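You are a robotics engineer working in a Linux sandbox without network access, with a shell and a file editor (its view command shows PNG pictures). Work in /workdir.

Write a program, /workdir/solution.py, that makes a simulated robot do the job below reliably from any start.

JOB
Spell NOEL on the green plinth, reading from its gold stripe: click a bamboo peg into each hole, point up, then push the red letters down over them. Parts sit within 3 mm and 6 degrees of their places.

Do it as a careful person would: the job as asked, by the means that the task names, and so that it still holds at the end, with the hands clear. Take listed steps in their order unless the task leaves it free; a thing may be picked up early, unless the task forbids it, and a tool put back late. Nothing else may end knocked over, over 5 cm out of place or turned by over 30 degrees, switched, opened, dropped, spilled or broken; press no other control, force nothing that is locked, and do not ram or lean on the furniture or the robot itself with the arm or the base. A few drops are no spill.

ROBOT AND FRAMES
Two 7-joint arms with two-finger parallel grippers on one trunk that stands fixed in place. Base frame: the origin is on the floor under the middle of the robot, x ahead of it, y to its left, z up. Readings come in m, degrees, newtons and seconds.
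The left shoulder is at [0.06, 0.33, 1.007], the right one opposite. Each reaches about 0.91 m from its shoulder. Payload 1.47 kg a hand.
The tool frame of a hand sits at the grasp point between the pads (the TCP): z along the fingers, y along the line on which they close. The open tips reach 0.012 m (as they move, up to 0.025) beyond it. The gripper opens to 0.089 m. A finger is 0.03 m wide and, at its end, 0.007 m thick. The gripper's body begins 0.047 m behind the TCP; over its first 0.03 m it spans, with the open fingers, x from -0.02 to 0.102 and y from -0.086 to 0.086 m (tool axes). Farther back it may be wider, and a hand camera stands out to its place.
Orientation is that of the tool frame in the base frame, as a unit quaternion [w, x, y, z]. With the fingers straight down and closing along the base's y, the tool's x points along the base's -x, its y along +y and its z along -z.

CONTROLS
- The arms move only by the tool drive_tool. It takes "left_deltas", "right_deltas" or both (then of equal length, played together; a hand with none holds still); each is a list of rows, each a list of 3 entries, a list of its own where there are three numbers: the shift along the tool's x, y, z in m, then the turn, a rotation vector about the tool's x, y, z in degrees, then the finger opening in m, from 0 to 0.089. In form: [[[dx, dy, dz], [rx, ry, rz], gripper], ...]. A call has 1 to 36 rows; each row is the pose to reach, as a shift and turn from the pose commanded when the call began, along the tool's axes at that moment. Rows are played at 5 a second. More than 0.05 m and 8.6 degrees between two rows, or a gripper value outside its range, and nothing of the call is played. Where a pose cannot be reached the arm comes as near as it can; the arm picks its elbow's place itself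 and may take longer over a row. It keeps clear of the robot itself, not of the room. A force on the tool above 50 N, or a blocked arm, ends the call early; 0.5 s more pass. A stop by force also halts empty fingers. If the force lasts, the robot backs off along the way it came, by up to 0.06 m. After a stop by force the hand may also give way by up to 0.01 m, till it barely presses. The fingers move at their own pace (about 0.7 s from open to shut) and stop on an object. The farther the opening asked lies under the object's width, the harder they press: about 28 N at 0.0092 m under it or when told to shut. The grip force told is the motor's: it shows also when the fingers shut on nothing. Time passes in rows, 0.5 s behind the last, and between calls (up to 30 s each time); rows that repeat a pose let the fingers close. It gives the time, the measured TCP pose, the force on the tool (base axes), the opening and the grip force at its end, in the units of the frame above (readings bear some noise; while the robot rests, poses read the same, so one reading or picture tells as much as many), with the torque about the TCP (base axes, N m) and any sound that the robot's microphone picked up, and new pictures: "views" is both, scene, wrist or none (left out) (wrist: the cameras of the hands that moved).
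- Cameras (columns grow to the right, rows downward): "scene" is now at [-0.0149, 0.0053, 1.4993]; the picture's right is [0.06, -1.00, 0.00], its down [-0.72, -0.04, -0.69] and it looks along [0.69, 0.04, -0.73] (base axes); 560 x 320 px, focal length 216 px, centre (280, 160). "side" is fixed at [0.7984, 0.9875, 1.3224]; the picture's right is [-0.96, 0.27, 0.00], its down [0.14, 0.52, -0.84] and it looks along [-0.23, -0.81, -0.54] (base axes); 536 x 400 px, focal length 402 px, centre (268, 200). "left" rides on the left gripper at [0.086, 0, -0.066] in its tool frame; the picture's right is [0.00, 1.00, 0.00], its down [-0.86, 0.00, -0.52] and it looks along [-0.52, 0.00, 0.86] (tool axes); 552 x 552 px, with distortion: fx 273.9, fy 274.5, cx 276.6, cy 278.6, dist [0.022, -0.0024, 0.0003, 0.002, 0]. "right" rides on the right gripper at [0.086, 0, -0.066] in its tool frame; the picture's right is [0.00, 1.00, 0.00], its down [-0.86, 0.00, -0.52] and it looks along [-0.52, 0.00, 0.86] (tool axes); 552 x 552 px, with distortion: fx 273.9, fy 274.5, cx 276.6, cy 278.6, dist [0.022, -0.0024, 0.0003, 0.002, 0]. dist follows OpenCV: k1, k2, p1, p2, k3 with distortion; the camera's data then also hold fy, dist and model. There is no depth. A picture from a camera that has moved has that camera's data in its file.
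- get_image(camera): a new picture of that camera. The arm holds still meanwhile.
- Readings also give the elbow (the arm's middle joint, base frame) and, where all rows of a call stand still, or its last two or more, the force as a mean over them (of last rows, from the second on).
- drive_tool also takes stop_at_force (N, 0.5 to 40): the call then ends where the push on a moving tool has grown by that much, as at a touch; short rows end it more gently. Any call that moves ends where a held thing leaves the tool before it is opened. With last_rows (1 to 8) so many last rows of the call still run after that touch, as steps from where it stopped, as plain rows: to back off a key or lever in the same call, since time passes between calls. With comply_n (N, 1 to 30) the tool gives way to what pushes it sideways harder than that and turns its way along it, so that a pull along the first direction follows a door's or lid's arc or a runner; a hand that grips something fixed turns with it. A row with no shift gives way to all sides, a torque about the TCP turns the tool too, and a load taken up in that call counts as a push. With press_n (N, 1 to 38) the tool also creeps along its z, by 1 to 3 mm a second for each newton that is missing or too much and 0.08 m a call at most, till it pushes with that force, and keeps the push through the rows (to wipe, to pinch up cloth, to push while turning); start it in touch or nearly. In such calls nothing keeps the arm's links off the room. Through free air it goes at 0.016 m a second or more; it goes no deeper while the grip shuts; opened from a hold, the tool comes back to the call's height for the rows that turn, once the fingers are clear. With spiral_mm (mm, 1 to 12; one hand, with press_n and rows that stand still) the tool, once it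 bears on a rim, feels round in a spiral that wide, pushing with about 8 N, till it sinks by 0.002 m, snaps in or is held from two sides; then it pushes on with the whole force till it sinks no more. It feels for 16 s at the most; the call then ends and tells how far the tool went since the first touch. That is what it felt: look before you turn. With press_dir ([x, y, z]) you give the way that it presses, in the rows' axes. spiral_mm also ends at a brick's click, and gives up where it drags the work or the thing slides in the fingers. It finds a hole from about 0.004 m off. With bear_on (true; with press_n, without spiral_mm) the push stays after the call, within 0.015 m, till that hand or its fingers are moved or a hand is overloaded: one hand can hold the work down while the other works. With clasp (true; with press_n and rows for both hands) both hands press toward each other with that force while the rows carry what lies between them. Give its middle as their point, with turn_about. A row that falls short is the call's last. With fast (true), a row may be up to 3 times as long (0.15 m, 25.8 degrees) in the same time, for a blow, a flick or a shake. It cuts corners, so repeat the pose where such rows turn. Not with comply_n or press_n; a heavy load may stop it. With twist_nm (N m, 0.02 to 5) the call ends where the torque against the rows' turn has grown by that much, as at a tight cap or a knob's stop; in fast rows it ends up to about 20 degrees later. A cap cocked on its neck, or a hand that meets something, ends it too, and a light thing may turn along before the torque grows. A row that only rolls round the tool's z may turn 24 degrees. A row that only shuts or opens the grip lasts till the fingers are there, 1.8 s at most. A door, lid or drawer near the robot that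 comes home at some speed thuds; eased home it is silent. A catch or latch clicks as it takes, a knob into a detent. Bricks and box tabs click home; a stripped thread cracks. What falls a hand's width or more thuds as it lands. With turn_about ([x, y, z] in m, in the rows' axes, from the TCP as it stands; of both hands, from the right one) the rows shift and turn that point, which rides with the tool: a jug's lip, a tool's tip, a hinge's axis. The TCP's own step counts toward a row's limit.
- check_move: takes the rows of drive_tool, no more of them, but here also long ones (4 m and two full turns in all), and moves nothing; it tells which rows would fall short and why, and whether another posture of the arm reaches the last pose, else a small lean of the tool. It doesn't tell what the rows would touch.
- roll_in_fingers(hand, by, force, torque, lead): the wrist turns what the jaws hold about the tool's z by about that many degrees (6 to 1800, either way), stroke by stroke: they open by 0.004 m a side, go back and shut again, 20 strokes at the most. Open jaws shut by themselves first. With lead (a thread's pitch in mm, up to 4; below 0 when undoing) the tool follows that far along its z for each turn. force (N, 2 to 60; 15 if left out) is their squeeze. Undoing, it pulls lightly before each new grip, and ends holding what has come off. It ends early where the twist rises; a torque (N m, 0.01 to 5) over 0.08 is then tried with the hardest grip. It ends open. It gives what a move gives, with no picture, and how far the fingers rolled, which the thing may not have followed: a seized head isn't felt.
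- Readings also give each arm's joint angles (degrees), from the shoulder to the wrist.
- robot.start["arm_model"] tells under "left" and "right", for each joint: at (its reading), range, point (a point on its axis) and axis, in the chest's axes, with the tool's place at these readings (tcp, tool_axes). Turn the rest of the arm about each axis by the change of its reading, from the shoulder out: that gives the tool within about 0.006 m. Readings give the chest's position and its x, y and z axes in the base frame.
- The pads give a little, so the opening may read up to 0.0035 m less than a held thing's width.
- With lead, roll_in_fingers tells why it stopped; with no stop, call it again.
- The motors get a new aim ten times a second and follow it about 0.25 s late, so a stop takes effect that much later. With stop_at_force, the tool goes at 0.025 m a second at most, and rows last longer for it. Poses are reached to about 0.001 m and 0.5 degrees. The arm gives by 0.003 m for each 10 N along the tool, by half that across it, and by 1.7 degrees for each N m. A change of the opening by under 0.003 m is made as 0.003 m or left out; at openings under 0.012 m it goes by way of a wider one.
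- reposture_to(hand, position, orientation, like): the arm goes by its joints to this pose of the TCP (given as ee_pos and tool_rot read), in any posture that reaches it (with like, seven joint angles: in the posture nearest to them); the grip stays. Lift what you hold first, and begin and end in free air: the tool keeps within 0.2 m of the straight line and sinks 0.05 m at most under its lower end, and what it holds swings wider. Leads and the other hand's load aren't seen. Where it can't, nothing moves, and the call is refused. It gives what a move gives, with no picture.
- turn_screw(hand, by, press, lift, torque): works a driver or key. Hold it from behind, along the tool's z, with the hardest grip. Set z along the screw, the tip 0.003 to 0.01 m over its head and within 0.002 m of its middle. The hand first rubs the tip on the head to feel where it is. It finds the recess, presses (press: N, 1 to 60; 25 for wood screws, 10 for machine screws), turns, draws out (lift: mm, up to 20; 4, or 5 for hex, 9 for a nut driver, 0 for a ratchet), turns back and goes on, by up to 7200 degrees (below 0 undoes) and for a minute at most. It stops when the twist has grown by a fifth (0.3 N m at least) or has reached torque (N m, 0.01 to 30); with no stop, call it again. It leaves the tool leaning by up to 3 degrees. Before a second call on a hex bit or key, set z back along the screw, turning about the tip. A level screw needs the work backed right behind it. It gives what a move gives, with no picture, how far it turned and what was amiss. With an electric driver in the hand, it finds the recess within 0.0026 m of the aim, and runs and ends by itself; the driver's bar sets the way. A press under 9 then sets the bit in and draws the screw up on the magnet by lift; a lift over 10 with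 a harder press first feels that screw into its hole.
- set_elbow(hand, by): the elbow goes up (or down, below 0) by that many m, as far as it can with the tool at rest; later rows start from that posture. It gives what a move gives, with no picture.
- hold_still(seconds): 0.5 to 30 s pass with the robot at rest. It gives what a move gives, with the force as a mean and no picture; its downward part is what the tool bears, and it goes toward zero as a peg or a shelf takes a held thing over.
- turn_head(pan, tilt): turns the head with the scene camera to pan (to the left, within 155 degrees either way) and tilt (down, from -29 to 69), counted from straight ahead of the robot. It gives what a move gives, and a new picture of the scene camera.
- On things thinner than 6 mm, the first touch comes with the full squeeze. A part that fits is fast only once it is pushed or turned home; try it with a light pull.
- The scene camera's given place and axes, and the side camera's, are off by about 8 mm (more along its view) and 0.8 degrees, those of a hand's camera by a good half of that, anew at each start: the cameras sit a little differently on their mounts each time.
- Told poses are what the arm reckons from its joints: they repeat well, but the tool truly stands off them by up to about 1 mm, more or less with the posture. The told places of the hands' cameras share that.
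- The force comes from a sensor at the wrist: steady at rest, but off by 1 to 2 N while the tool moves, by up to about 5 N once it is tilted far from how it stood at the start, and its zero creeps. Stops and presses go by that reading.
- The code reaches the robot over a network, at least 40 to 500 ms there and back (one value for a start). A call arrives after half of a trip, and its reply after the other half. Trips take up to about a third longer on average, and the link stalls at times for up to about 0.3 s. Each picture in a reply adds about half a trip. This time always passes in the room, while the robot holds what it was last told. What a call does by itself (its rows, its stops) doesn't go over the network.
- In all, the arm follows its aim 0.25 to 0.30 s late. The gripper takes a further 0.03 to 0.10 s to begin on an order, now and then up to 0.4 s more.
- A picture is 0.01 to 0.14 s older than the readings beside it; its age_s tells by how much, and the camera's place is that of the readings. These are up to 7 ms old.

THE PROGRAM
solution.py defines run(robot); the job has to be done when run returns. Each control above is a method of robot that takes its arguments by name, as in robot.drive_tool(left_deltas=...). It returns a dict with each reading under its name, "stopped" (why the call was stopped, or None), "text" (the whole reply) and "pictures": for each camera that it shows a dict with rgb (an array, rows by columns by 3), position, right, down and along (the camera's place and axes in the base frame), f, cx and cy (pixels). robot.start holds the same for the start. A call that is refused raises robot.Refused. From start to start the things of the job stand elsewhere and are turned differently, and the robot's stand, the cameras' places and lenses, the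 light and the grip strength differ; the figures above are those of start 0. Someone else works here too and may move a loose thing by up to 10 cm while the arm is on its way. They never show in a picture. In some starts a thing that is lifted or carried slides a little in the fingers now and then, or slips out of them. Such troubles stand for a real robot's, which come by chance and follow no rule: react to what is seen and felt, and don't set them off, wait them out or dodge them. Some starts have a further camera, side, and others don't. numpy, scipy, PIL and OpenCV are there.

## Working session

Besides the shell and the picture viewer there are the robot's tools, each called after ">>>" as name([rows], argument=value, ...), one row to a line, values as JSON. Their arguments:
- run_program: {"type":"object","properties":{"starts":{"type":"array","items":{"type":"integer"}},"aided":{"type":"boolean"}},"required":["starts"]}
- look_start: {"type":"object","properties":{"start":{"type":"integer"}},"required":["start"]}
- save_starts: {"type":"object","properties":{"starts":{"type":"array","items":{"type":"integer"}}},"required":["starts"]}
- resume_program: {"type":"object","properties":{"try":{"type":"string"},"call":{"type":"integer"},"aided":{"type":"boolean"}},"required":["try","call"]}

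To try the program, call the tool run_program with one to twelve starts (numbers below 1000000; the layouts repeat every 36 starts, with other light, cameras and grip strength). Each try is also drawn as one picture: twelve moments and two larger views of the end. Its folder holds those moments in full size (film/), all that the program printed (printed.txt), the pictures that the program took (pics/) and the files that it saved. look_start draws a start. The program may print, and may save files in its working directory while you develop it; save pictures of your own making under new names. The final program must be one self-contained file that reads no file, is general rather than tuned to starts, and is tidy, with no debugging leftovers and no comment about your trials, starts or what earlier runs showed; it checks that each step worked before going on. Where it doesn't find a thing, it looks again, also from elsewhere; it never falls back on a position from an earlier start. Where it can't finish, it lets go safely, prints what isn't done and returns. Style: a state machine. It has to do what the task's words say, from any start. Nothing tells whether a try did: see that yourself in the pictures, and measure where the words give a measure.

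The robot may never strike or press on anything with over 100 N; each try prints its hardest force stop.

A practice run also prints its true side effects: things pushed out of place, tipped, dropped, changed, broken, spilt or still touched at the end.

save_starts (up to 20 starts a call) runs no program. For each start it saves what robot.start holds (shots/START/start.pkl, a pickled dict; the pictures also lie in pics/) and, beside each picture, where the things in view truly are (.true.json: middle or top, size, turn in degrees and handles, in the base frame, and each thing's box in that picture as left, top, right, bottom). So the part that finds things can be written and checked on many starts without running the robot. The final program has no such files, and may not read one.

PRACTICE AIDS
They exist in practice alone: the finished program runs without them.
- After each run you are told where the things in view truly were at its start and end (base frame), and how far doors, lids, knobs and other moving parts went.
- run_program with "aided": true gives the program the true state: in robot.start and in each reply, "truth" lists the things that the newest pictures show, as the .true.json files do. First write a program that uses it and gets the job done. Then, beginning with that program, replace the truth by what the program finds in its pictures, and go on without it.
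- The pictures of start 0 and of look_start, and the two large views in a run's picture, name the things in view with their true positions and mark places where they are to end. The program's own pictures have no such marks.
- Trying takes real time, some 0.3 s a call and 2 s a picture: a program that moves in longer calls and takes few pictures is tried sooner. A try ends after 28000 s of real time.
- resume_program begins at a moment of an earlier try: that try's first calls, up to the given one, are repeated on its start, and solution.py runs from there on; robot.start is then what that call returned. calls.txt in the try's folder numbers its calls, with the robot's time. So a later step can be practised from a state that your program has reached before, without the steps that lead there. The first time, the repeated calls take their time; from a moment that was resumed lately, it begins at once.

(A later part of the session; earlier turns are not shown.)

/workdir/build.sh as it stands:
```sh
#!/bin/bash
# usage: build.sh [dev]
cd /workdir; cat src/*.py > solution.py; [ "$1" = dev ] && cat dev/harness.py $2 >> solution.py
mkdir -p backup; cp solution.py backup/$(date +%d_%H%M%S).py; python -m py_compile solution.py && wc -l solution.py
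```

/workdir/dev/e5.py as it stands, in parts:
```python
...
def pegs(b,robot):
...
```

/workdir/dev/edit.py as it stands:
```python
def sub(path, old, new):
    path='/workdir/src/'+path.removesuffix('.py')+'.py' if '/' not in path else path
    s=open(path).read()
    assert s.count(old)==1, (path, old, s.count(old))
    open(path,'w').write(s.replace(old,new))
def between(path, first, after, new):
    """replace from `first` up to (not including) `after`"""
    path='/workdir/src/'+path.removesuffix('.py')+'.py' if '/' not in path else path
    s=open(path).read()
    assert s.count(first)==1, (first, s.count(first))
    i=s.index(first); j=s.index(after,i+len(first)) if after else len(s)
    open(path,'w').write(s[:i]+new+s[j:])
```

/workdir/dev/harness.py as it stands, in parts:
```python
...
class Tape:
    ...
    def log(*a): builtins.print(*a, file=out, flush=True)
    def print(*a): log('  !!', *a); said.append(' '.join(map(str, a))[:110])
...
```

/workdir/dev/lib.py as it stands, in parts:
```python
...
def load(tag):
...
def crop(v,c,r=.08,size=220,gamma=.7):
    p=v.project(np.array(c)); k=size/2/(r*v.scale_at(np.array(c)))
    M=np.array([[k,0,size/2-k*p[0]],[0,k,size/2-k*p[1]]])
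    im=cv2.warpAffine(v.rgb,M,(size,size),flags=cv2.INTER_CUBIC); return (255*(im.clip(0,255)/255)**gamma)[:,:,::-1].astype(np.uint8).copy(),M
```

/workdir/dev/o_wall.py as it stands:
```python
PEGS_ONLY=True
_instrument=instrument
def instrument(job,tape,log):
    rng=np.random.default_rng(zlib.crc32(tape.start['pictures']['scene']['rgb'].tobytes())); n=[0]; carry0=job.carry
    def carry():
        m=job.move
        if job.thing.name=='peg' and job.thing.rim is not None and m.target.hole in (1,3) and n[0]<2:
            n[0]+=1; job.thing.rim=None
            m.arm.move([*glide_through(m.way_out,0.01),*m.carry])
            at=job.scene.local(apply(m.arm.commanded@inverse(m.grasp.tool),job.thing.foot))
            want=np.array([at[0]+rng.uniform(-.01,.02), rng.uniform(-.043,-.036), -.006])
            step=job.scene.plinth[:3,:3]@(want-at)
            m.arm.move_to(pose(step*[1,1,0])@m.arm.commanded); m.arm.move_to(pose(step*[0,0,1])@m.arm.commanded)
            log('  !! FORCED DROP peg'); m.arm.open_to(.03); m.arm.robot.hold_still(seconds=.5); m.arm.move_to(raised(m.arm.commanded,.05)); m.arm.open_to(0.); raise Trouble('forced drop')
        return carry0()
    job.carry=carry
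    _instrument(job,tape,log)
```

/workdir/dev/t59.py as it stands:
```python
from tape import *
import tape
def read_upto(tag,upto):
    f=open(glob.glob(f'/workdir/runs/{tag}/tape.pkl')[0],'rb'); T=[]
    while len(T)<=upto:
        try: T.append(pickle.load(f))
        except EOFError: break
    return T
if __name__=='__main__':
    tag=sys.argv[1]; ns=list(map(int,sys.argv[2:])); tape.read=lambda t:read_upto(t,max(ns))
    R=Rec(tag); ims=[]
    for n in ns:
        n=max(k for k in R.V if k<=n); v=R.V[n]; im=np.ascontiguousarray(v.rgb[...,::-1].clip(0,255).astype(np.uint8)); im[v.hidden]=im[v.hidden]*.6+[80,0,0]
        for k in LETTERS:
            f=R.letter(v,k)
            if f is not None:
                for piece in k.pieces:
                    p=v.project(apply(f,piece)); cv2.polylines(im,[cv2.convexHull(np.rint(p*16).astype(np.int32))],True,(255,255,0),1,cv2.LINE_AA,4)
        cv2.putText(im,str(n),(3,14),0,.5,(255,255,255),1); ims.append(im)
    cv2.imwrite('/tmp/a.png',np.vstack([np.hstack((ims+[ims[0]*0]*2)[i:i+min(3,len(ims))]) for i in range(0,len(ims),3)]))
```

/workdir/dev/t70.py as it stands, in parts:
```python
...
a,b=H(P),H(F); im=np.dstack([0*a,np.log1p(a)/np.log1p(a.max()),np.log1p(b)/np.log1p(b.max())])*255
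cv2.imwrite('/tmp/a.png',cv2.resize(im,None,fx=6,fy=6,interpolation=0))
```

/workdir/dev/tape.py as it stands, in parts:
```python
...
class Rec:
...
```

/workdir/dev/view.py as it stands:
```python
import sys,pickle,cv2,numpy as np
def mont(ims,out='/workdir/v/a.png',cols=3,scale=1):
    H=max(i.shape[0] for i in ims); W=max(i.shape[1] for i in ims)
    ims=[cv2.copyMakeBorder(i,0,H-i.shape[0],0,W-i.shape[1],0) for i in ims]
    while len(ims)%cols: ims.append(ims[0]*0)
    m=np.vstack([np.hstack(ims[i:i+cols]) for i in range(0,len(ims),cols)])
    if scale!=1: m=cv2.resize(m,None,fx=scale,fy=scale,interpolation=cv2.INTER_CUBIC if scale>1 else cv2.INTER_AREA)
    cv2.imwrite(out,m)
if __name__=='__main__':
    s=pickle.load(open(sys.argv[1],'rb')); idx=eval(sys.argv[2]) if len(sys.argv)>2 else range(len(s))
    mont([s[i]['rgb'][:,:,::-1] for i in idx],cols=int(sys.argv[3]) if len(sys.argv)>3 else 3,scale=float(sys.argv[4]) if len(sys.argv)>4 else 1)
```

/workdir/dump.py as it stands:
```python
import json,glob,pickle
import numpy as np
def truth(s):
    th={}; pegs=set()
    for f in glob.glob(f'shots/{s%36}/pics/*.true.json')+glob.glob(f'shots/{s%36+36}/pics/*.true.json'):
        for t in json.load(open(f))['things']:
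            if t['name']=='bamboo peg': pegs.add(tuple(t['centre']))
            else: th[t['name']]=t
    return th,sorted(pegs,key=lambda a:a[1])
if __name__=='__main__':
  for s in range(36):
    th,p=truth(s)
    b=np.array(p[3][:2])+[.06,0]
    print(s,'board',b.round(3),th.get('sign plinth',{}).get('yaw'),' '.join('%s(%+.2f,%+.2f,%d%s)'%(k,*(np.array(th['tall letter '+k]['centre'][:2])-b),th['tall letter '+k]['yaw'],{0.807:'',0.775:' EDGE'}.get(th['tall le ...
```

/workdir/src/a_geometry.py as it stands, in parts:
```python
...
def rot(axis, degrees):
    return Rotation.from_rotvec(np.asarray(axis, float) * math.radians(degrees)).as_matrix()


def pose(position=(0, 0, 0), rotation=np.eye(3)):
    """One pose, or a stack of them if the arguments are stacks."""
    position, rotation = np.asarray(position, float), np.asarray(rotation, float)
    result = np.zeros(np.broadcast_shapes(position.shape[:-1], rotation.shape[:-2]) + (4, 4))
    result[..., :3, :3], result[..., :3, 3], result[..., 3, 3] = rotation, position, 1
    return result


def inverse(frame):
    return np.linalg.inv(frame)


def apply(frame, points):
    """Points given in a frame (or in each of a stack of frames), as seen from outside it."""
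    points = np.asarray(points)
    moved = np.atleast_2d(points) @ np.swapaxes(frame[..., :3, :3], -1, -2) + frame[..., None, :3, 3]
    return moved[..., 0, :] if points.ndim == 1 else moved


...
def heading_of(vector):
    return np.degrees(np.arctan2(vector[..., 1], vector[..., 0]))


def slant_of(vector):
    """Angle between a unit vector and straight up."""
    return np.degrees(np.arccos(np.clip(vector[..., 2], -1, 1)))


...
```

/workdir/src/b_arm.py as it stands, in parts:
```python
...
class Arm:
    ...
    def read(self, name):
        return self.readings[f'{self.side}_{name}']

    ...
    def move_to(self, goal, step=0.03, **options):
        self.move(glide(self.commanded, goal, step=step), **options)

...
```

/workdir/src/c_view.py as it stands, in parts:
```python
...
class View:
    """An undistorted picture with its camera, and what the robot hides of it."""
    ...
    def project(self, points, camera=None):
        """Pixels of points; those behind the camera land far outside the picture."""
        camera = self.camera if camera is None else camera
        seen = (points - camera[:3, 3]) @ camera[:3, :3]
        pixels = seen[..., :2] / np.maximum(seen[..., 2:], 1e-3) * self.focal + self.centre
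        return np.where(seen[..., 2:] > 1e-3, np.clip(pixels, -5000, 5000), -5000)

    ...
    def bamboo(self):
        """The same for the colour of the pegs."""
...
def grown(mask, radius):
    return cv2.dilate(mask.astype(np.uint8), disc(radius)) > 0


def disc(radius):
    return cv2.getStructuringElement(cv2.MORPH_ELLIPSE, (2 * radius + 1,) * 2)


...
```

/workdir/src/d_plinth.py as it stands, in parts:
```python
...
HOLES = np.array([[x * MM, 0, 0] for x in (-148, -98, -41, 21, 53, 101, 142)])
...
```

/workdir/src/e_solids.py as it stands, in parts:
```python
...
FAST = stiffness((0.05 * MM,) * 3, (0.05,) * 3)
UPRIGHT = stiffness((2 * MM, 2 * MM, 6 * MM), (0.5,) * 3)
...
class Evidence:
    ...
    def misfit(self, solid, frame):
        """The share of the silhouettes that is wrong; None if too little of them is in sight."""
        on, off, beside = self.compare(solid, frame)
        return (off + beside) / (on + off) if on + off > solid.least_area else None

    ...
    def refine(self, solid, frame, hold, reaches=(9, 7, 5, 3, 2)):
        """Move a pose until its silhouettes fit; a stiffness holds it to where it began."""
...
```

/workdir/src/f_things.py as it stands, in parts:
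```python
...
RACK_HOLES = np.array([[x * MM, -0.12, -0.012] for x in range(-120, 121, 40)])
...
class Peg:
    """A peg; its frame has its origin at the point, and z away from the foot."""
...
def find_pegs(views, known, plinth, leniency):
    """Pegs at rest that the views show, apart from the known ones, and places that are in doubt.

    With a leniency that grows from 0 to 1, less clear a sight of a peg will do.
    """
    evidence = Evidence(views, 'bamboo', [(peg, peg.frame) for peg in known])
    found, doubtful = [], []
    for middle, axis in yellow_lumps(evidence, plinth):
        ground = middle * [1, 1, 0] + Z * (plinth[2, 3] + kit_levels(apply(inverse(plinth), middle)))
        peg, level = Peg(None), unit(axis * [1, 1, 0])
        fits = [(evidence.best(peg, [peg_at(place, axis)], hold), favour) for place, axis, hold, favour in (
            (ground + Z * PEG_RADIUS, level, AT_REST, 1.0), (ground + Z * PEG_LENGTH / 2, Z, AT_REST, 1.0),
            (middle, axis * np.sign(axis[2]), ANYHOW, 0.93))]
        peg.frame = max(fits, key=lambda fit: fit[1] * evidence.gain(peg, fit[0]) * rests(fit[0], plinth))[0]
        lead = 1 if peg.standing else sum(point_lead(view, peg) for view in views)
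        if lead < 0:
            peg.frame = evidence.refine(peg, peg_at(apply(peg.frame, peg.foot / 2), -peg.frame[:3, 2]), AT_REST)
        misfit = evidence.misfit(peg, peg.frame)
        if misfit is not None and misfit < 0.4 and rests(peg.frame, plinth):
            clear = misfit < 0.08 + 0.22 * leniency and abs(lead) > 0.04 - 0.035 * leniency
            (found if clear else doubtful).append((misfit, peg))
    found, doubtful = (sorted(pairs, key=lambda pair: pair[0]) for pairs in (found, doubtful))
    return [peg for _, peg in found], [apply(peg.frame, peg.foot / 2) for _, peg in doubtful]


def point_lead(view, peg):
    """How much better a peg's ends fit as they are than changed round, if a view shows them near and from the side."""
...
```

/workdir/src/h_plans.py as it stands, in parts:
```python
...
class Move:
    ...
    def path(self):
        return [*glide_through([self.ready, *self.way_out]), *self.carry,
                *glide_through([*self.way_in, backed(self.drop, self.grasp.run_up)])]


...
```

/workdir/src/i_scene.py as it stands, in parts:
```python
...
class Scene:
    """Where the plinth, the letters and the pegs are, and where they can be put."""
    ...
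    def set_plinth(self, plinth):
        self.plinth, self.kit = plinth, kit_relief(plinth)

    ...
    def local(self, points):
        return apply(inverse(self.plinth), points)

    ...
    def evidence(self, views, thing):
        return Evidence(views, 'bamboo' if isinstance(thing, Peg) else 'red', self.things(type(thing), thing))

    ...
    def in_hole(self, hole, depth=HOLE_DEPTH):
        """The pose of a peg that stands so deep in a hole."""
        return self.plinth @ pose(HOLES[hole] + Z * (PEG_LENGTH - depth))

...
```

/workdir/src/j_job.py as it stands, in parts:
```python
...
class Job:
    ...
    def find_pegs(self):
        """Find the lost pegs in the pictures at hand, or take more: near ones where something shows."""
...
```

```bash
cd /workdir/dev; cat > t72.py <<'EOF'
# replay of the peg search episodes
from lib import *
import lib
if len(sys.argv)>2: exec(open(sys.argv[2]).read(),vars(lib))
tot=collections.Counter(); row=[]
for f in sorted(glob.glob(f'/workdir/eps/{sys.argv[1]}.pkl')):
    E=pickle.load(open(f,'rb')); P=E['P']; known=[]; loose=[]
    for v in E['V']: v.rgb=np.float32(v.rgb)
    for t in E['pegs']:
        l=apply(inverse(P),np.array(t['centre']))
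        if t['tilt']<12 and np.abs(HOLES[:,:2]-l[:2]).max(1).min()<.004 and l[2]<.014: known.append(Peg(pose(np.array(t['centre'])+Z*.019),P[2,3]))
        elif t['tilt']<12 and np.abs(RACK_HOLES[:,:2]-l[:2]).max(1).min()<.004: known.append(Peg(pose(np.array(t['centre'])+Z*.019),P[2,3]-.012))
        else: loose.append(t)
    res=''; 
    for r,n in enumerate(E['rounds'][1:],1):
        V=[v for v in E['V'] if v.n<=n][-6:]
        if len(V)<3: res+='_'; continue
        found,leads=lib.find_pegs(V,known,P,min(r/4,1))
        err=lambda c:min([np.linalg.norm(c-t['centre']) for t in loose],default=1)*1e3
        e=[err(apply(p.frame,p.foot/2)) for p in found]
        bad=[x for x in e if x>5]; tot['false']+=len(bad)
        if bad: res+='F%.0f'%bad[0]
        if len(bad)<len(e):
            p=found[int(np.argmin(e))]; t=min(loose,key=lambda t:np.linalg.norm(apply(p.frame,p.foot/2)-t['centre']))
            res+=' %.1fmm t%.0f/%.0f h%.0f'%(min(e),slant_of(p.frame[:3,2]),t['tilt'],heading_of(p.frame[:3,2])*(t['tilt']>20)); tot[r]+=1; break
        res+='l' if leads and err(leads[0])<10 else 'L' if any(err(c)<10 for c in leads) else 'x' if leads else '.'
    else: tot['none']+=1
    row.append(os.path.basename(f)[:-4].replace('start','')+':'+res)
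print(' | '.join(row)); print(dict(tot))
EOF
time timeout 575 python3 t72.py '*'
```

```text
025_0_232: 2.4mm t90/90 h127 | 025_0_247:. 1.5mm t90/90 h-53 | 025_11_148: 1.0mm t64/66 h155 | 025_11_267: 0.2mm t0/0 h-0 | 025_15_40: 1.1mm t0/0 h0 | 025_15_78: 2.3mm t90/90 h11 | 025_16_106: 0.9mm t0/0 h-0 | 025_16_129: 1.1mm t0/0 h-0 | 025_1_96: 0.2mm t0/0 h0 | 025_2_94:. | 025_33_186:. | 025_3_40: 0.6mm t90/90 h180 | 025_6_218: 1.5mm t0/0 h0 | 025_7_137: 1.6mm t90/90 h-94 | 025_7_231: 0.4mm t90/90 h46 | 025_9_82: 0.6mm t5/6 h0 | 026_0_225:l. 0.9mm t0/0 h-0 | 026_11_152: 1.3mm t0/0 h0 | 026_11_168: 0.8mm t0/0 h0 | 026_15_67: 1.2mm t7/7 h0 | 026_1_192: 1.9mm t90/90 h91 | 026_21_55: 2.4mm t0/0 h0 | 026_24_231: 1.4mm t0/0 h0 | 026_31_70: 0.6mm t90/90 h-179 | 026_34_172: 2.3mm t22/23 h44 | 026_34_228: 1.9mm t0/0 h-0 | 026_3_129: 1.4mm t90/90 h-47 | 026_3_160: 1.3mm t0/0 h-0 | 026_5_74:l 0.8mm t90/90 h104 | 026_7_54: 1.3mm t0/0 h-0 | 026_9_51: 1.3mm t0/0 h-0 | 029_13_117: 0.8mm t0/0 h-0 | 029_21_270: 0.9mm t0/0 h0 | 029_21_328: 1.3mm t0/0 h0 | 029_34_40: 1.5mm t75/73 h10 | 029_34_58: 1.9mm t90/90 h-10 | 030_6_80: 2.6mm t0/0 h-0 | 031_11_172:.x.lx | 031_18_222: 0.8mm t0/0 h-0 | 032_13_122: 0.5mm t0/0 h-0 | 032_13_69: 0.9mm t0/0 h-0 | 032_33_177: 1.2mm t90/90 h22 | 032_33_224: 2.1mm t0/0 h0 | 035_14_152:.xx. 2.7mm t0/0 h0 | 035_14_75: 2.0mm t0/0 h0 | 035_16_172:.x.x. | 035_16_85:..... | 035_17_272: 0.4mm t0/0 h0 | 035_17_80:...x. | 035_1_211:...x. | 035_1_76:...x. | 035_20_165:l 2.1mm t0/0 h0 | 035_20_75:l. 2.0mm t0/0 h0 | 035_28_180:..... | 035_28_87: 1.8mm t0/0 h-0 | 035_2_73: 0.5mm t0/0 h0 | 035_2_91: 0.8mm t0/0 h-0 | 035_3_202: 2.0mm t0/0 h0 | 035_3_71:x... 2.3mm t0/0 h0 | 035_4_133:.xL 2.2mm t0/0 h-0 | 035_4_84:.xL 2.0mm t0/0 h0 | 035_7_153:x 1.8mm t0/0 h-0 | 035_7_82:...x. | 035_8_84:..xxx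 | 035_9_276: 1.8mm t0/0 h0 | 035_9_82:...x.
{'false': 0, 1: 44, 2: 4, 'none': 12, 3: 2, 5: 2, 4: 2}
real	1m33.823s
user	2m5.036s
sys	0m7.894s
```

```bash
cd /workdir/dev; cat > /tmp/v1.py <<'EOF'
def _bamboo(self):
    over_board, warmer = self.yellow - self.carrier.board_yellow, self.warmth - self.carrier.board_warmth
    gold = grown(cv2.blur(over_board, (3, 3)) > 0.42, 2)
    straw = over_board - np.clip(warmer, -0.02, 0.12)
    likeness = np.clip((straw - 0.06) / 0.03, -1, 1)
    olive = warmer < 0.4 * over_board - 0.09
    likeness = cv2.morphologyEx(np.where(olive, np.minimum(likeness, 0), likeness), cv2.MORPH_CLOSE, disc(2))
    unsure = gold | (likeness < 0) & (self.hidden | grown(self.red > 0, 1))
    return np.where(unsure, 0, likeness).astype(np.float32)
View.bamboo=functools.cached_property(_bamboo); View.bamboo.__set_name__(View,'bamboo')
EOF
time timeout 575 python3 t72.py '*' /tmp/v1.py
```

```text
025_0_232: 2.4mm t90/90 h127 | 025_0_247:. 1.5mm t90/90 h-53 | 025_11_148: 1.0mm t64/66 h155 | 025_11_267: 0.2mm t0/0 h-0 | 025_15_40: 1.2mm t0/0 h0 | 025_15_78: 2.0mm t90/90 h12 | 025_16_106: 0.9mm t0/0 h-0 | 025_16_129: 1.1mm t0/0 h-0 | 025_1_96: 0.2mm t0/0 h0 | 025_2_94:. | 025_33_186:. | 025_3_40: 0.6mm t90/90 h180 | 025_6_218: 1.5mm t0/0 h0 | 025_7_137: 2.0mm t90/90 h-94 | 025_7_231: 0.4mm t90/90 h46 | 025_9_82: 4.4mm t0/6 h0 | 026_0_225: 0.5mm t0/0 h-0 | 026_11_152: 1.3mm t0/0 h0 | 026_11_168: 0.8mm t0/0 h0 | 026_15_67: 3.7mm t0/7 h0 | 026_1_192: 1.9mm t90/90 h90 | 026_21_55: 2.4mm t0/0 h0 | 026_24_231: 1.4mm t0/0 h0 | 026_31_70: 0.6mm t90/90 h-179 | 026_34_172: 1.7mm t20/23 h45 | 026_34_228: 1.9mm t0/0 h-0 | 026_3_129: 1.4mm t90/90 h-46 | 026_3_160: 1.3mm t0/0 h-0 | 026_5_74:l 0.8mm t90/90 h104 | 026_7_54: 1.3mm t0/0 h-0 | 026_9_51: 1.3mm t0/0 h-0 | 029_13_117: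 0.8mm t0/0 h-0 | 029_21_270: 0.9mm t0/0 h0 | 029_21_328: 1.3mm t0/0 h0 | 029_34_40: 1.5mm t75/73 h10 | 029_34_58: 1.9mm t90/90 h-10 | 030_6_80: 2.6mm t0/0 h-0 | 031_11_172: 0.8mm t90/90 h63 | 031_18_222: 0.8mm t0/0 h-0 | 032_13_122: 0.5mm t0/0 h-0 | 032_13_69: 0.9mm t0/0 h-0 | 032_33_177: 1.2mm t90/90 h22 | 032_33_224: 2.1mm t0/0 h0 | 035_14_152: 2.7mm t0/0 h-0 | 035_14_75: 2.0mm t0/0 h0 | 035_16_172: 1.0mm t0/0 h-0 | 035_16_85: 0.8mm t0/0 h-0 | 035_17_272: 0.3mm t0/0 h0 | 035_17_80: 2.0mm t0/0 h-0 | 035_1_211: 1.4mm t0/0 h-0 | 035_1_76: 0.9mm t0/0 h-0 | 035_20_165: 2.2mm t0/0 h-0 | 035_20_75: 2.5mm t0/0 h-0 | 035_28_180: 2.7mm t0/0 h0 | 035_28_87: 1.8mm t0/0 h-0 | 035_2_73: 0.5mm t0/0 h0 | 035_2_91: 0.8mm t0/0 h-0 | 035_3_202: 1.9mm t0/0 h0 | 035_3_71: 1.8mm t0/0 h0 | 035_4_133: 1.6mm t0/0 h0 | 035_4_84: 1.6mm t0/0 h-0 | 035_7_153:x 1.9mm t0/0 h-0 | 035_7_82: 1.4mm t0/0 h0 | 035_8_84: 2.4mm t0/0 h0 | 035_9_276: 1.7mm t0/0 h0 | 035_9_82: 1.1mm t0/0 h0
{'false': 0, 1: 61, 2: 3, 'none': 2}
real	0m42.586s
user	0m57.154s
sys	0m3.756s
```

```bash
cd /workdir/dev; cat > t73.py <<'EOF'
# pegs in holes: fits with the old and the new colour channel
from t59 import *
import re,lib
old=View.bamboo.func; ns={}; exec(open('/tmp/v1.py').read().split('View.bamboo=')[0],vars(lib),ns); new=ns['_bamboo']
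res=collections.defaultdict(list)
for tag in sys.argv[1:]:
    st=[(int(m[1]),m[2]) for l in open(f'/workdir/runs/{tag}/log.txt') if (m:=re.match(r'\d+s \[(\d+)\] (\w+)',l))]
    last=[b[0] for a,b in zip(st,st[1:]) if a[1]=='INSPECT_PEGS'][0]
    tape.read=lambda t:read_upto(t,last); R=Rec(tag); sc=Scene(R.arms); sc.set_plinth(R.P)
    for (n,s),(n2,s2) in zip(st,st[1:]):
        if n2>last: break
        V=[v for k,v in R.V.items() if n<k<=n2]
        if s=='APPROACH' and s2 in('PRESS_PEG','GRIP'): V=V[-1:]
        elif s!='INSPECT_PEGS': continue
        if not V: continue
        T={tuple(t['centre']):t for v in V for t in v.truth if t['name']=='bamboo peg'}
        sc.pegs=[]
        for c,t in T.items():
            l=sc.local(np.array(c)); h=np.abs(HOLES[:,:2]-l[:2]).max(1)
            p=Peg(sc.in_hole(h.argmin(),.018 if l[2]<.003 else .012),sc.top,h.argmin()) if h.min()<.004 else Peg(pose(np.array(c)+Z*.019),sc.top-.012)
            p.true=np.array(c)+Z*.019; sc.pegs.append(p)
        if s=='APPROACH': tg=[min(sc.pegs,key=lambda p:np.linalg.norm(p.true-V[0].tools[V[0].carrier.side=='right'][:3,3]))]
        else: tg=sc.pegs
        for name,f in(('old',old),('new',new)):
            for v in V: v.__dict__['bamboo']=f(v)
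            for p in tg:
                ev=sc.evidence(V,p); fr=ev.refine(p,p.frame,UPRIGHT if p.hole is not None else FAST); m=ev.misfit(p,fr)
                res[s,p.hole is not None,name].append([*(fr[:3,3]-p.true)*1e3,np.nan if m is None else m])
for k in sorted(res):
    a=np.array(res[k]); print(k,len(a),'mean',np.nanmean(a,0).round(2),'sd',np.nanstd(a,0).round(2),'max',np.nanmax(np.abs(a),0).round(2),'none',np.isnan(a[:,3]).sum())
EOF
time timeout 575 python3 t73.py 032_start{0,5,10,12,22,26,29,31,32,35}
```

```text
('APPROACH', False, 'new') 71 mean [-0.    0.   -0.    0.03] sd [0.   0.   0.   0.06] max [0.01 0.01 0.   0.25] none 0
('APPROACH', False, 'old') 71 mean [-0.    0.   -0.    0.03] sd [0.   0.   0.   0.06] max [0.01 0.01 0.   0.25] none 0
('APPROACH', True, 'new') 70 mean [-0.26 -0.2   0.48  0.  ] sd [0.81 0.76 1.66 0.01] max [1.72 1.69 4.29 0.08] none 0
('APPROACH', True, 'old') 70 mean [-0.54 -0.24 -0.19  0.02] sd [0.94 0.74 1.59 0.03] max [2.12 1.95 4.29 0.12] none 0
('INSPECT_PEGS', True, 'new') 70 mean [-0.28 -0.02 -0.24  0.05] sd [0.76 0.47 0.82 0.05] max [2.35 1.34 1.92 0.22] none 0
('INSPECT_PEGS', True, 'old') 70 mean [-0.36 -0.01  0.63  0.02] sd [0.83 0.44 0.89 0.03] max [2.6  1.41 2.53 0.15] none 0
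real	0m24.019s
user	0m26.275s
sys	0m1.331s
```

```bash
cd /workdir/dev; cat > p.py <<'EOF'
from edit import *
between('c_view','        """The same for the colour of the pegs."""','        unsure = gold','''        """The same for the colour of the pegs; the plinth's shaded wall is as yellow, but less warm."""
        yellower, warmer = self.yellow - self.carrier.board_yellow, self.warmth - self.carrier.board_warmth
        gold = grown(cv2.blur(yellower, (3, 3)) > 0.42, 2)
        likeness = np.clip((yellower - np.clip(warmer, -0.02, 0.12) - 0.06) / 0.03, -1, warmer > 0.4 * yellower - 0.09)
        likeness = cv2.morphologyEx(likeness, cv2.MORPH_CLOSE, disc(2))
''')
EOF
cat edit.py; python3 p.py; grep -n -A10 'def bamboo' ../src/c_view.py; cd ..; python3 - <<'EOF'
s=open('dev/o_wall.py').read()
s=s.replace("rng.uniform(-.043,-.036), -.006])","rng.uniform(-.048,-.038), rng.uniform(0,.008)])")
s=s.replace("            log('  !! FORCED DROP peg');","            foot=pose(apply(job.scene.plinth,want)); tip=rot(job.scene.plinth[:3,:3]@rot(Z,rng.uniform(-25,25))@Y,rng.choice([-1,1])*rng.uniform(14,22))\n            try: m.arm.move_to(foot@pose(rotation=tip)@inverse(foot)@m.arm.commanded)\n            except Trouble: pass\n            log('  !! FORCED DROP peg');")
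s=s.replace("m.target.hole in (1,3)","m.target.hole in (2,3,4)")
open('dev/o_wall.py','w').write(s)
EOF
./build.sh dev dev/o_wall.py; cd dev; python3 t72.py '035_start1*' | tail -2
```

```text
def sub(path, old, new):
    path='/workdir/src/'+path.removesuffix('.py')+'.py' if '/' not in path else path
    s=open(path).read()
    assert s.count(old)==1, (path, old, s.count(old))
    open(path,'w').write(s.replace(old,new))
def between(path, first, after, new):
    """replace from `first` up to (not including) `after`"""
    path='/workdir/src/'+path.removesuffix('.py')+'.py' if '/' not in path else path
    s=open(path).read()
    assert s.count(first)==1, (first, s.count(first))
    i=s.index(first); j=s.index(after,i+len(first)) if after else len(s)
    open(path,'w').write(s[:i]+new+s[j:])
113:    def bamboo(self):
114-        """The same for the colour of the pegs; the plinth's shaded wall is as yellow, but less warm."""
115-        yellower, warmer = self.yellow - self.carrier.board_yellow, self.warmth - self.carrier.board_warmth
116-        gold = grown(cv2.blur(yellower, (3, 3)) > 0.42, 2)
117-        likeness = np.clip((yellower - np.clip(warmer, -0.02, 0.12) - 0.06) / 0.03, -1, warmer > 0.4 * yellower - 0.09)
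118-        likeness = cv2.morphologyEx(likeness, cv2.MORPH_CLOSE, disc(2))
119-        unsure = gold | (likeness < 0) & (self.hidden | grown(self.red > 0, 1))
120-        return np.where(unsure, 0, likeness).astype(np.float32)
121-
122-    @functools.cached_property
123-    def pale(self):
2609 solution.py
035_14_152: 2.7mm t0/0 h-0 | 035_14_75: 2.0mm t0/0 h0 | 035_16_172: 1.0mm t0/0 h-0 | 035_16_85: 0.8mm t0/0 h-0 | 035_17_272: 0.3mm t0/0 h0 | 035_17_80: 2.0mm t0/0 h-0 | 035_1_211: 1.4mm t0/0 h-0 | 035_1_76: 0.9mm t0/0 h-0
{'false': 0, 1: 8}
```

```bash
cd /workdir/dev; cat > t74.py <<'EOF'
# crops of the found lying pegs: t74.py pattern
from lib import *
from tape import tile
rows=[]
for f in sorted(glob.glob(f'/workdir/eps/{sys.argv[1]}.pkl')):
    E=pickle.load(open(f,'rb')); P=E['P']; known=[]; loose=[]
    for t in E['pegs']:
        if t['tilt']<12: known.append(Peg(pose(np.array(t['centre'])+Z*.019),P[2,3]-.012))
        else: loose.append(t)
    if not any(t['tilt']>50 for t in loose): continue
    for v in E['V']: v.rgb=np.float32(v.rgb)
    for r,n in enumerate(E['rounds'][1:],1):
        V=[v for v in E['V'] if v.n<=n][-6:]
        found,leads=find_pegs(V,known,P,min(r/4,1)) if len(V)>2 else ([],[])
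        if found:
            p=found[0]; c=apply(p.frame,p.foot/2); ims=[]
            for v in V[-3:]:
                im,M=crop(v,c,.03,150); q=v.project(p.frame[:3,3]+p.frame[:3,2]*.004)@M[:,:2].T+M[:,2]; cv2.circle(im,tuple(map(int,q)),3,(255,0,0),-1)
                cv2.putText(im,'%s %.2f'%(os.path.basename(f)[:-4].replace('start',''),point_lead(v,p)),(2,12),0,.4,(255,255,255),1); ims.append(im)
            rows.append(np.hstack(ims)); break
rows+=[rows[0]*0]*2
cv2.imwrite('/tmp/a.png',np.vstack([np.hstack(rows[i:i+3]) for i in range(0,len(rows)-2,3)]))
EOF
python3 t74.py '*'
```

```text
(no output)
```

View /tmp/a.png

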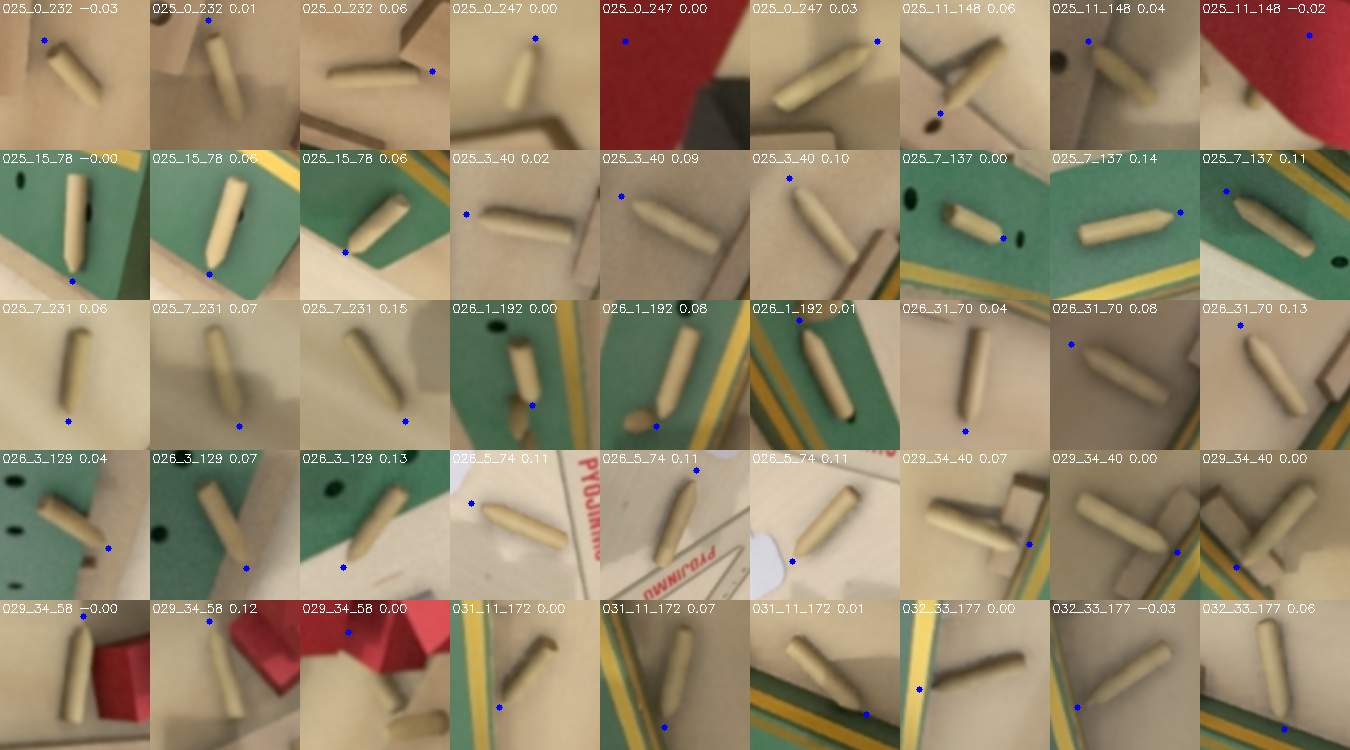

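```bash
cd /workdir/dev; cat > p.py <<'EOF'
from edit import *
sub('f_things','abs(lead) > 0.04 - 0.035 * leniency','abs(lead) > 0.08 - 0.075 * leniency')
EOF
python3 p.py; cd ..; ./build.sh dev dev/o_wall.py
```

```text
2609 solution.py
```

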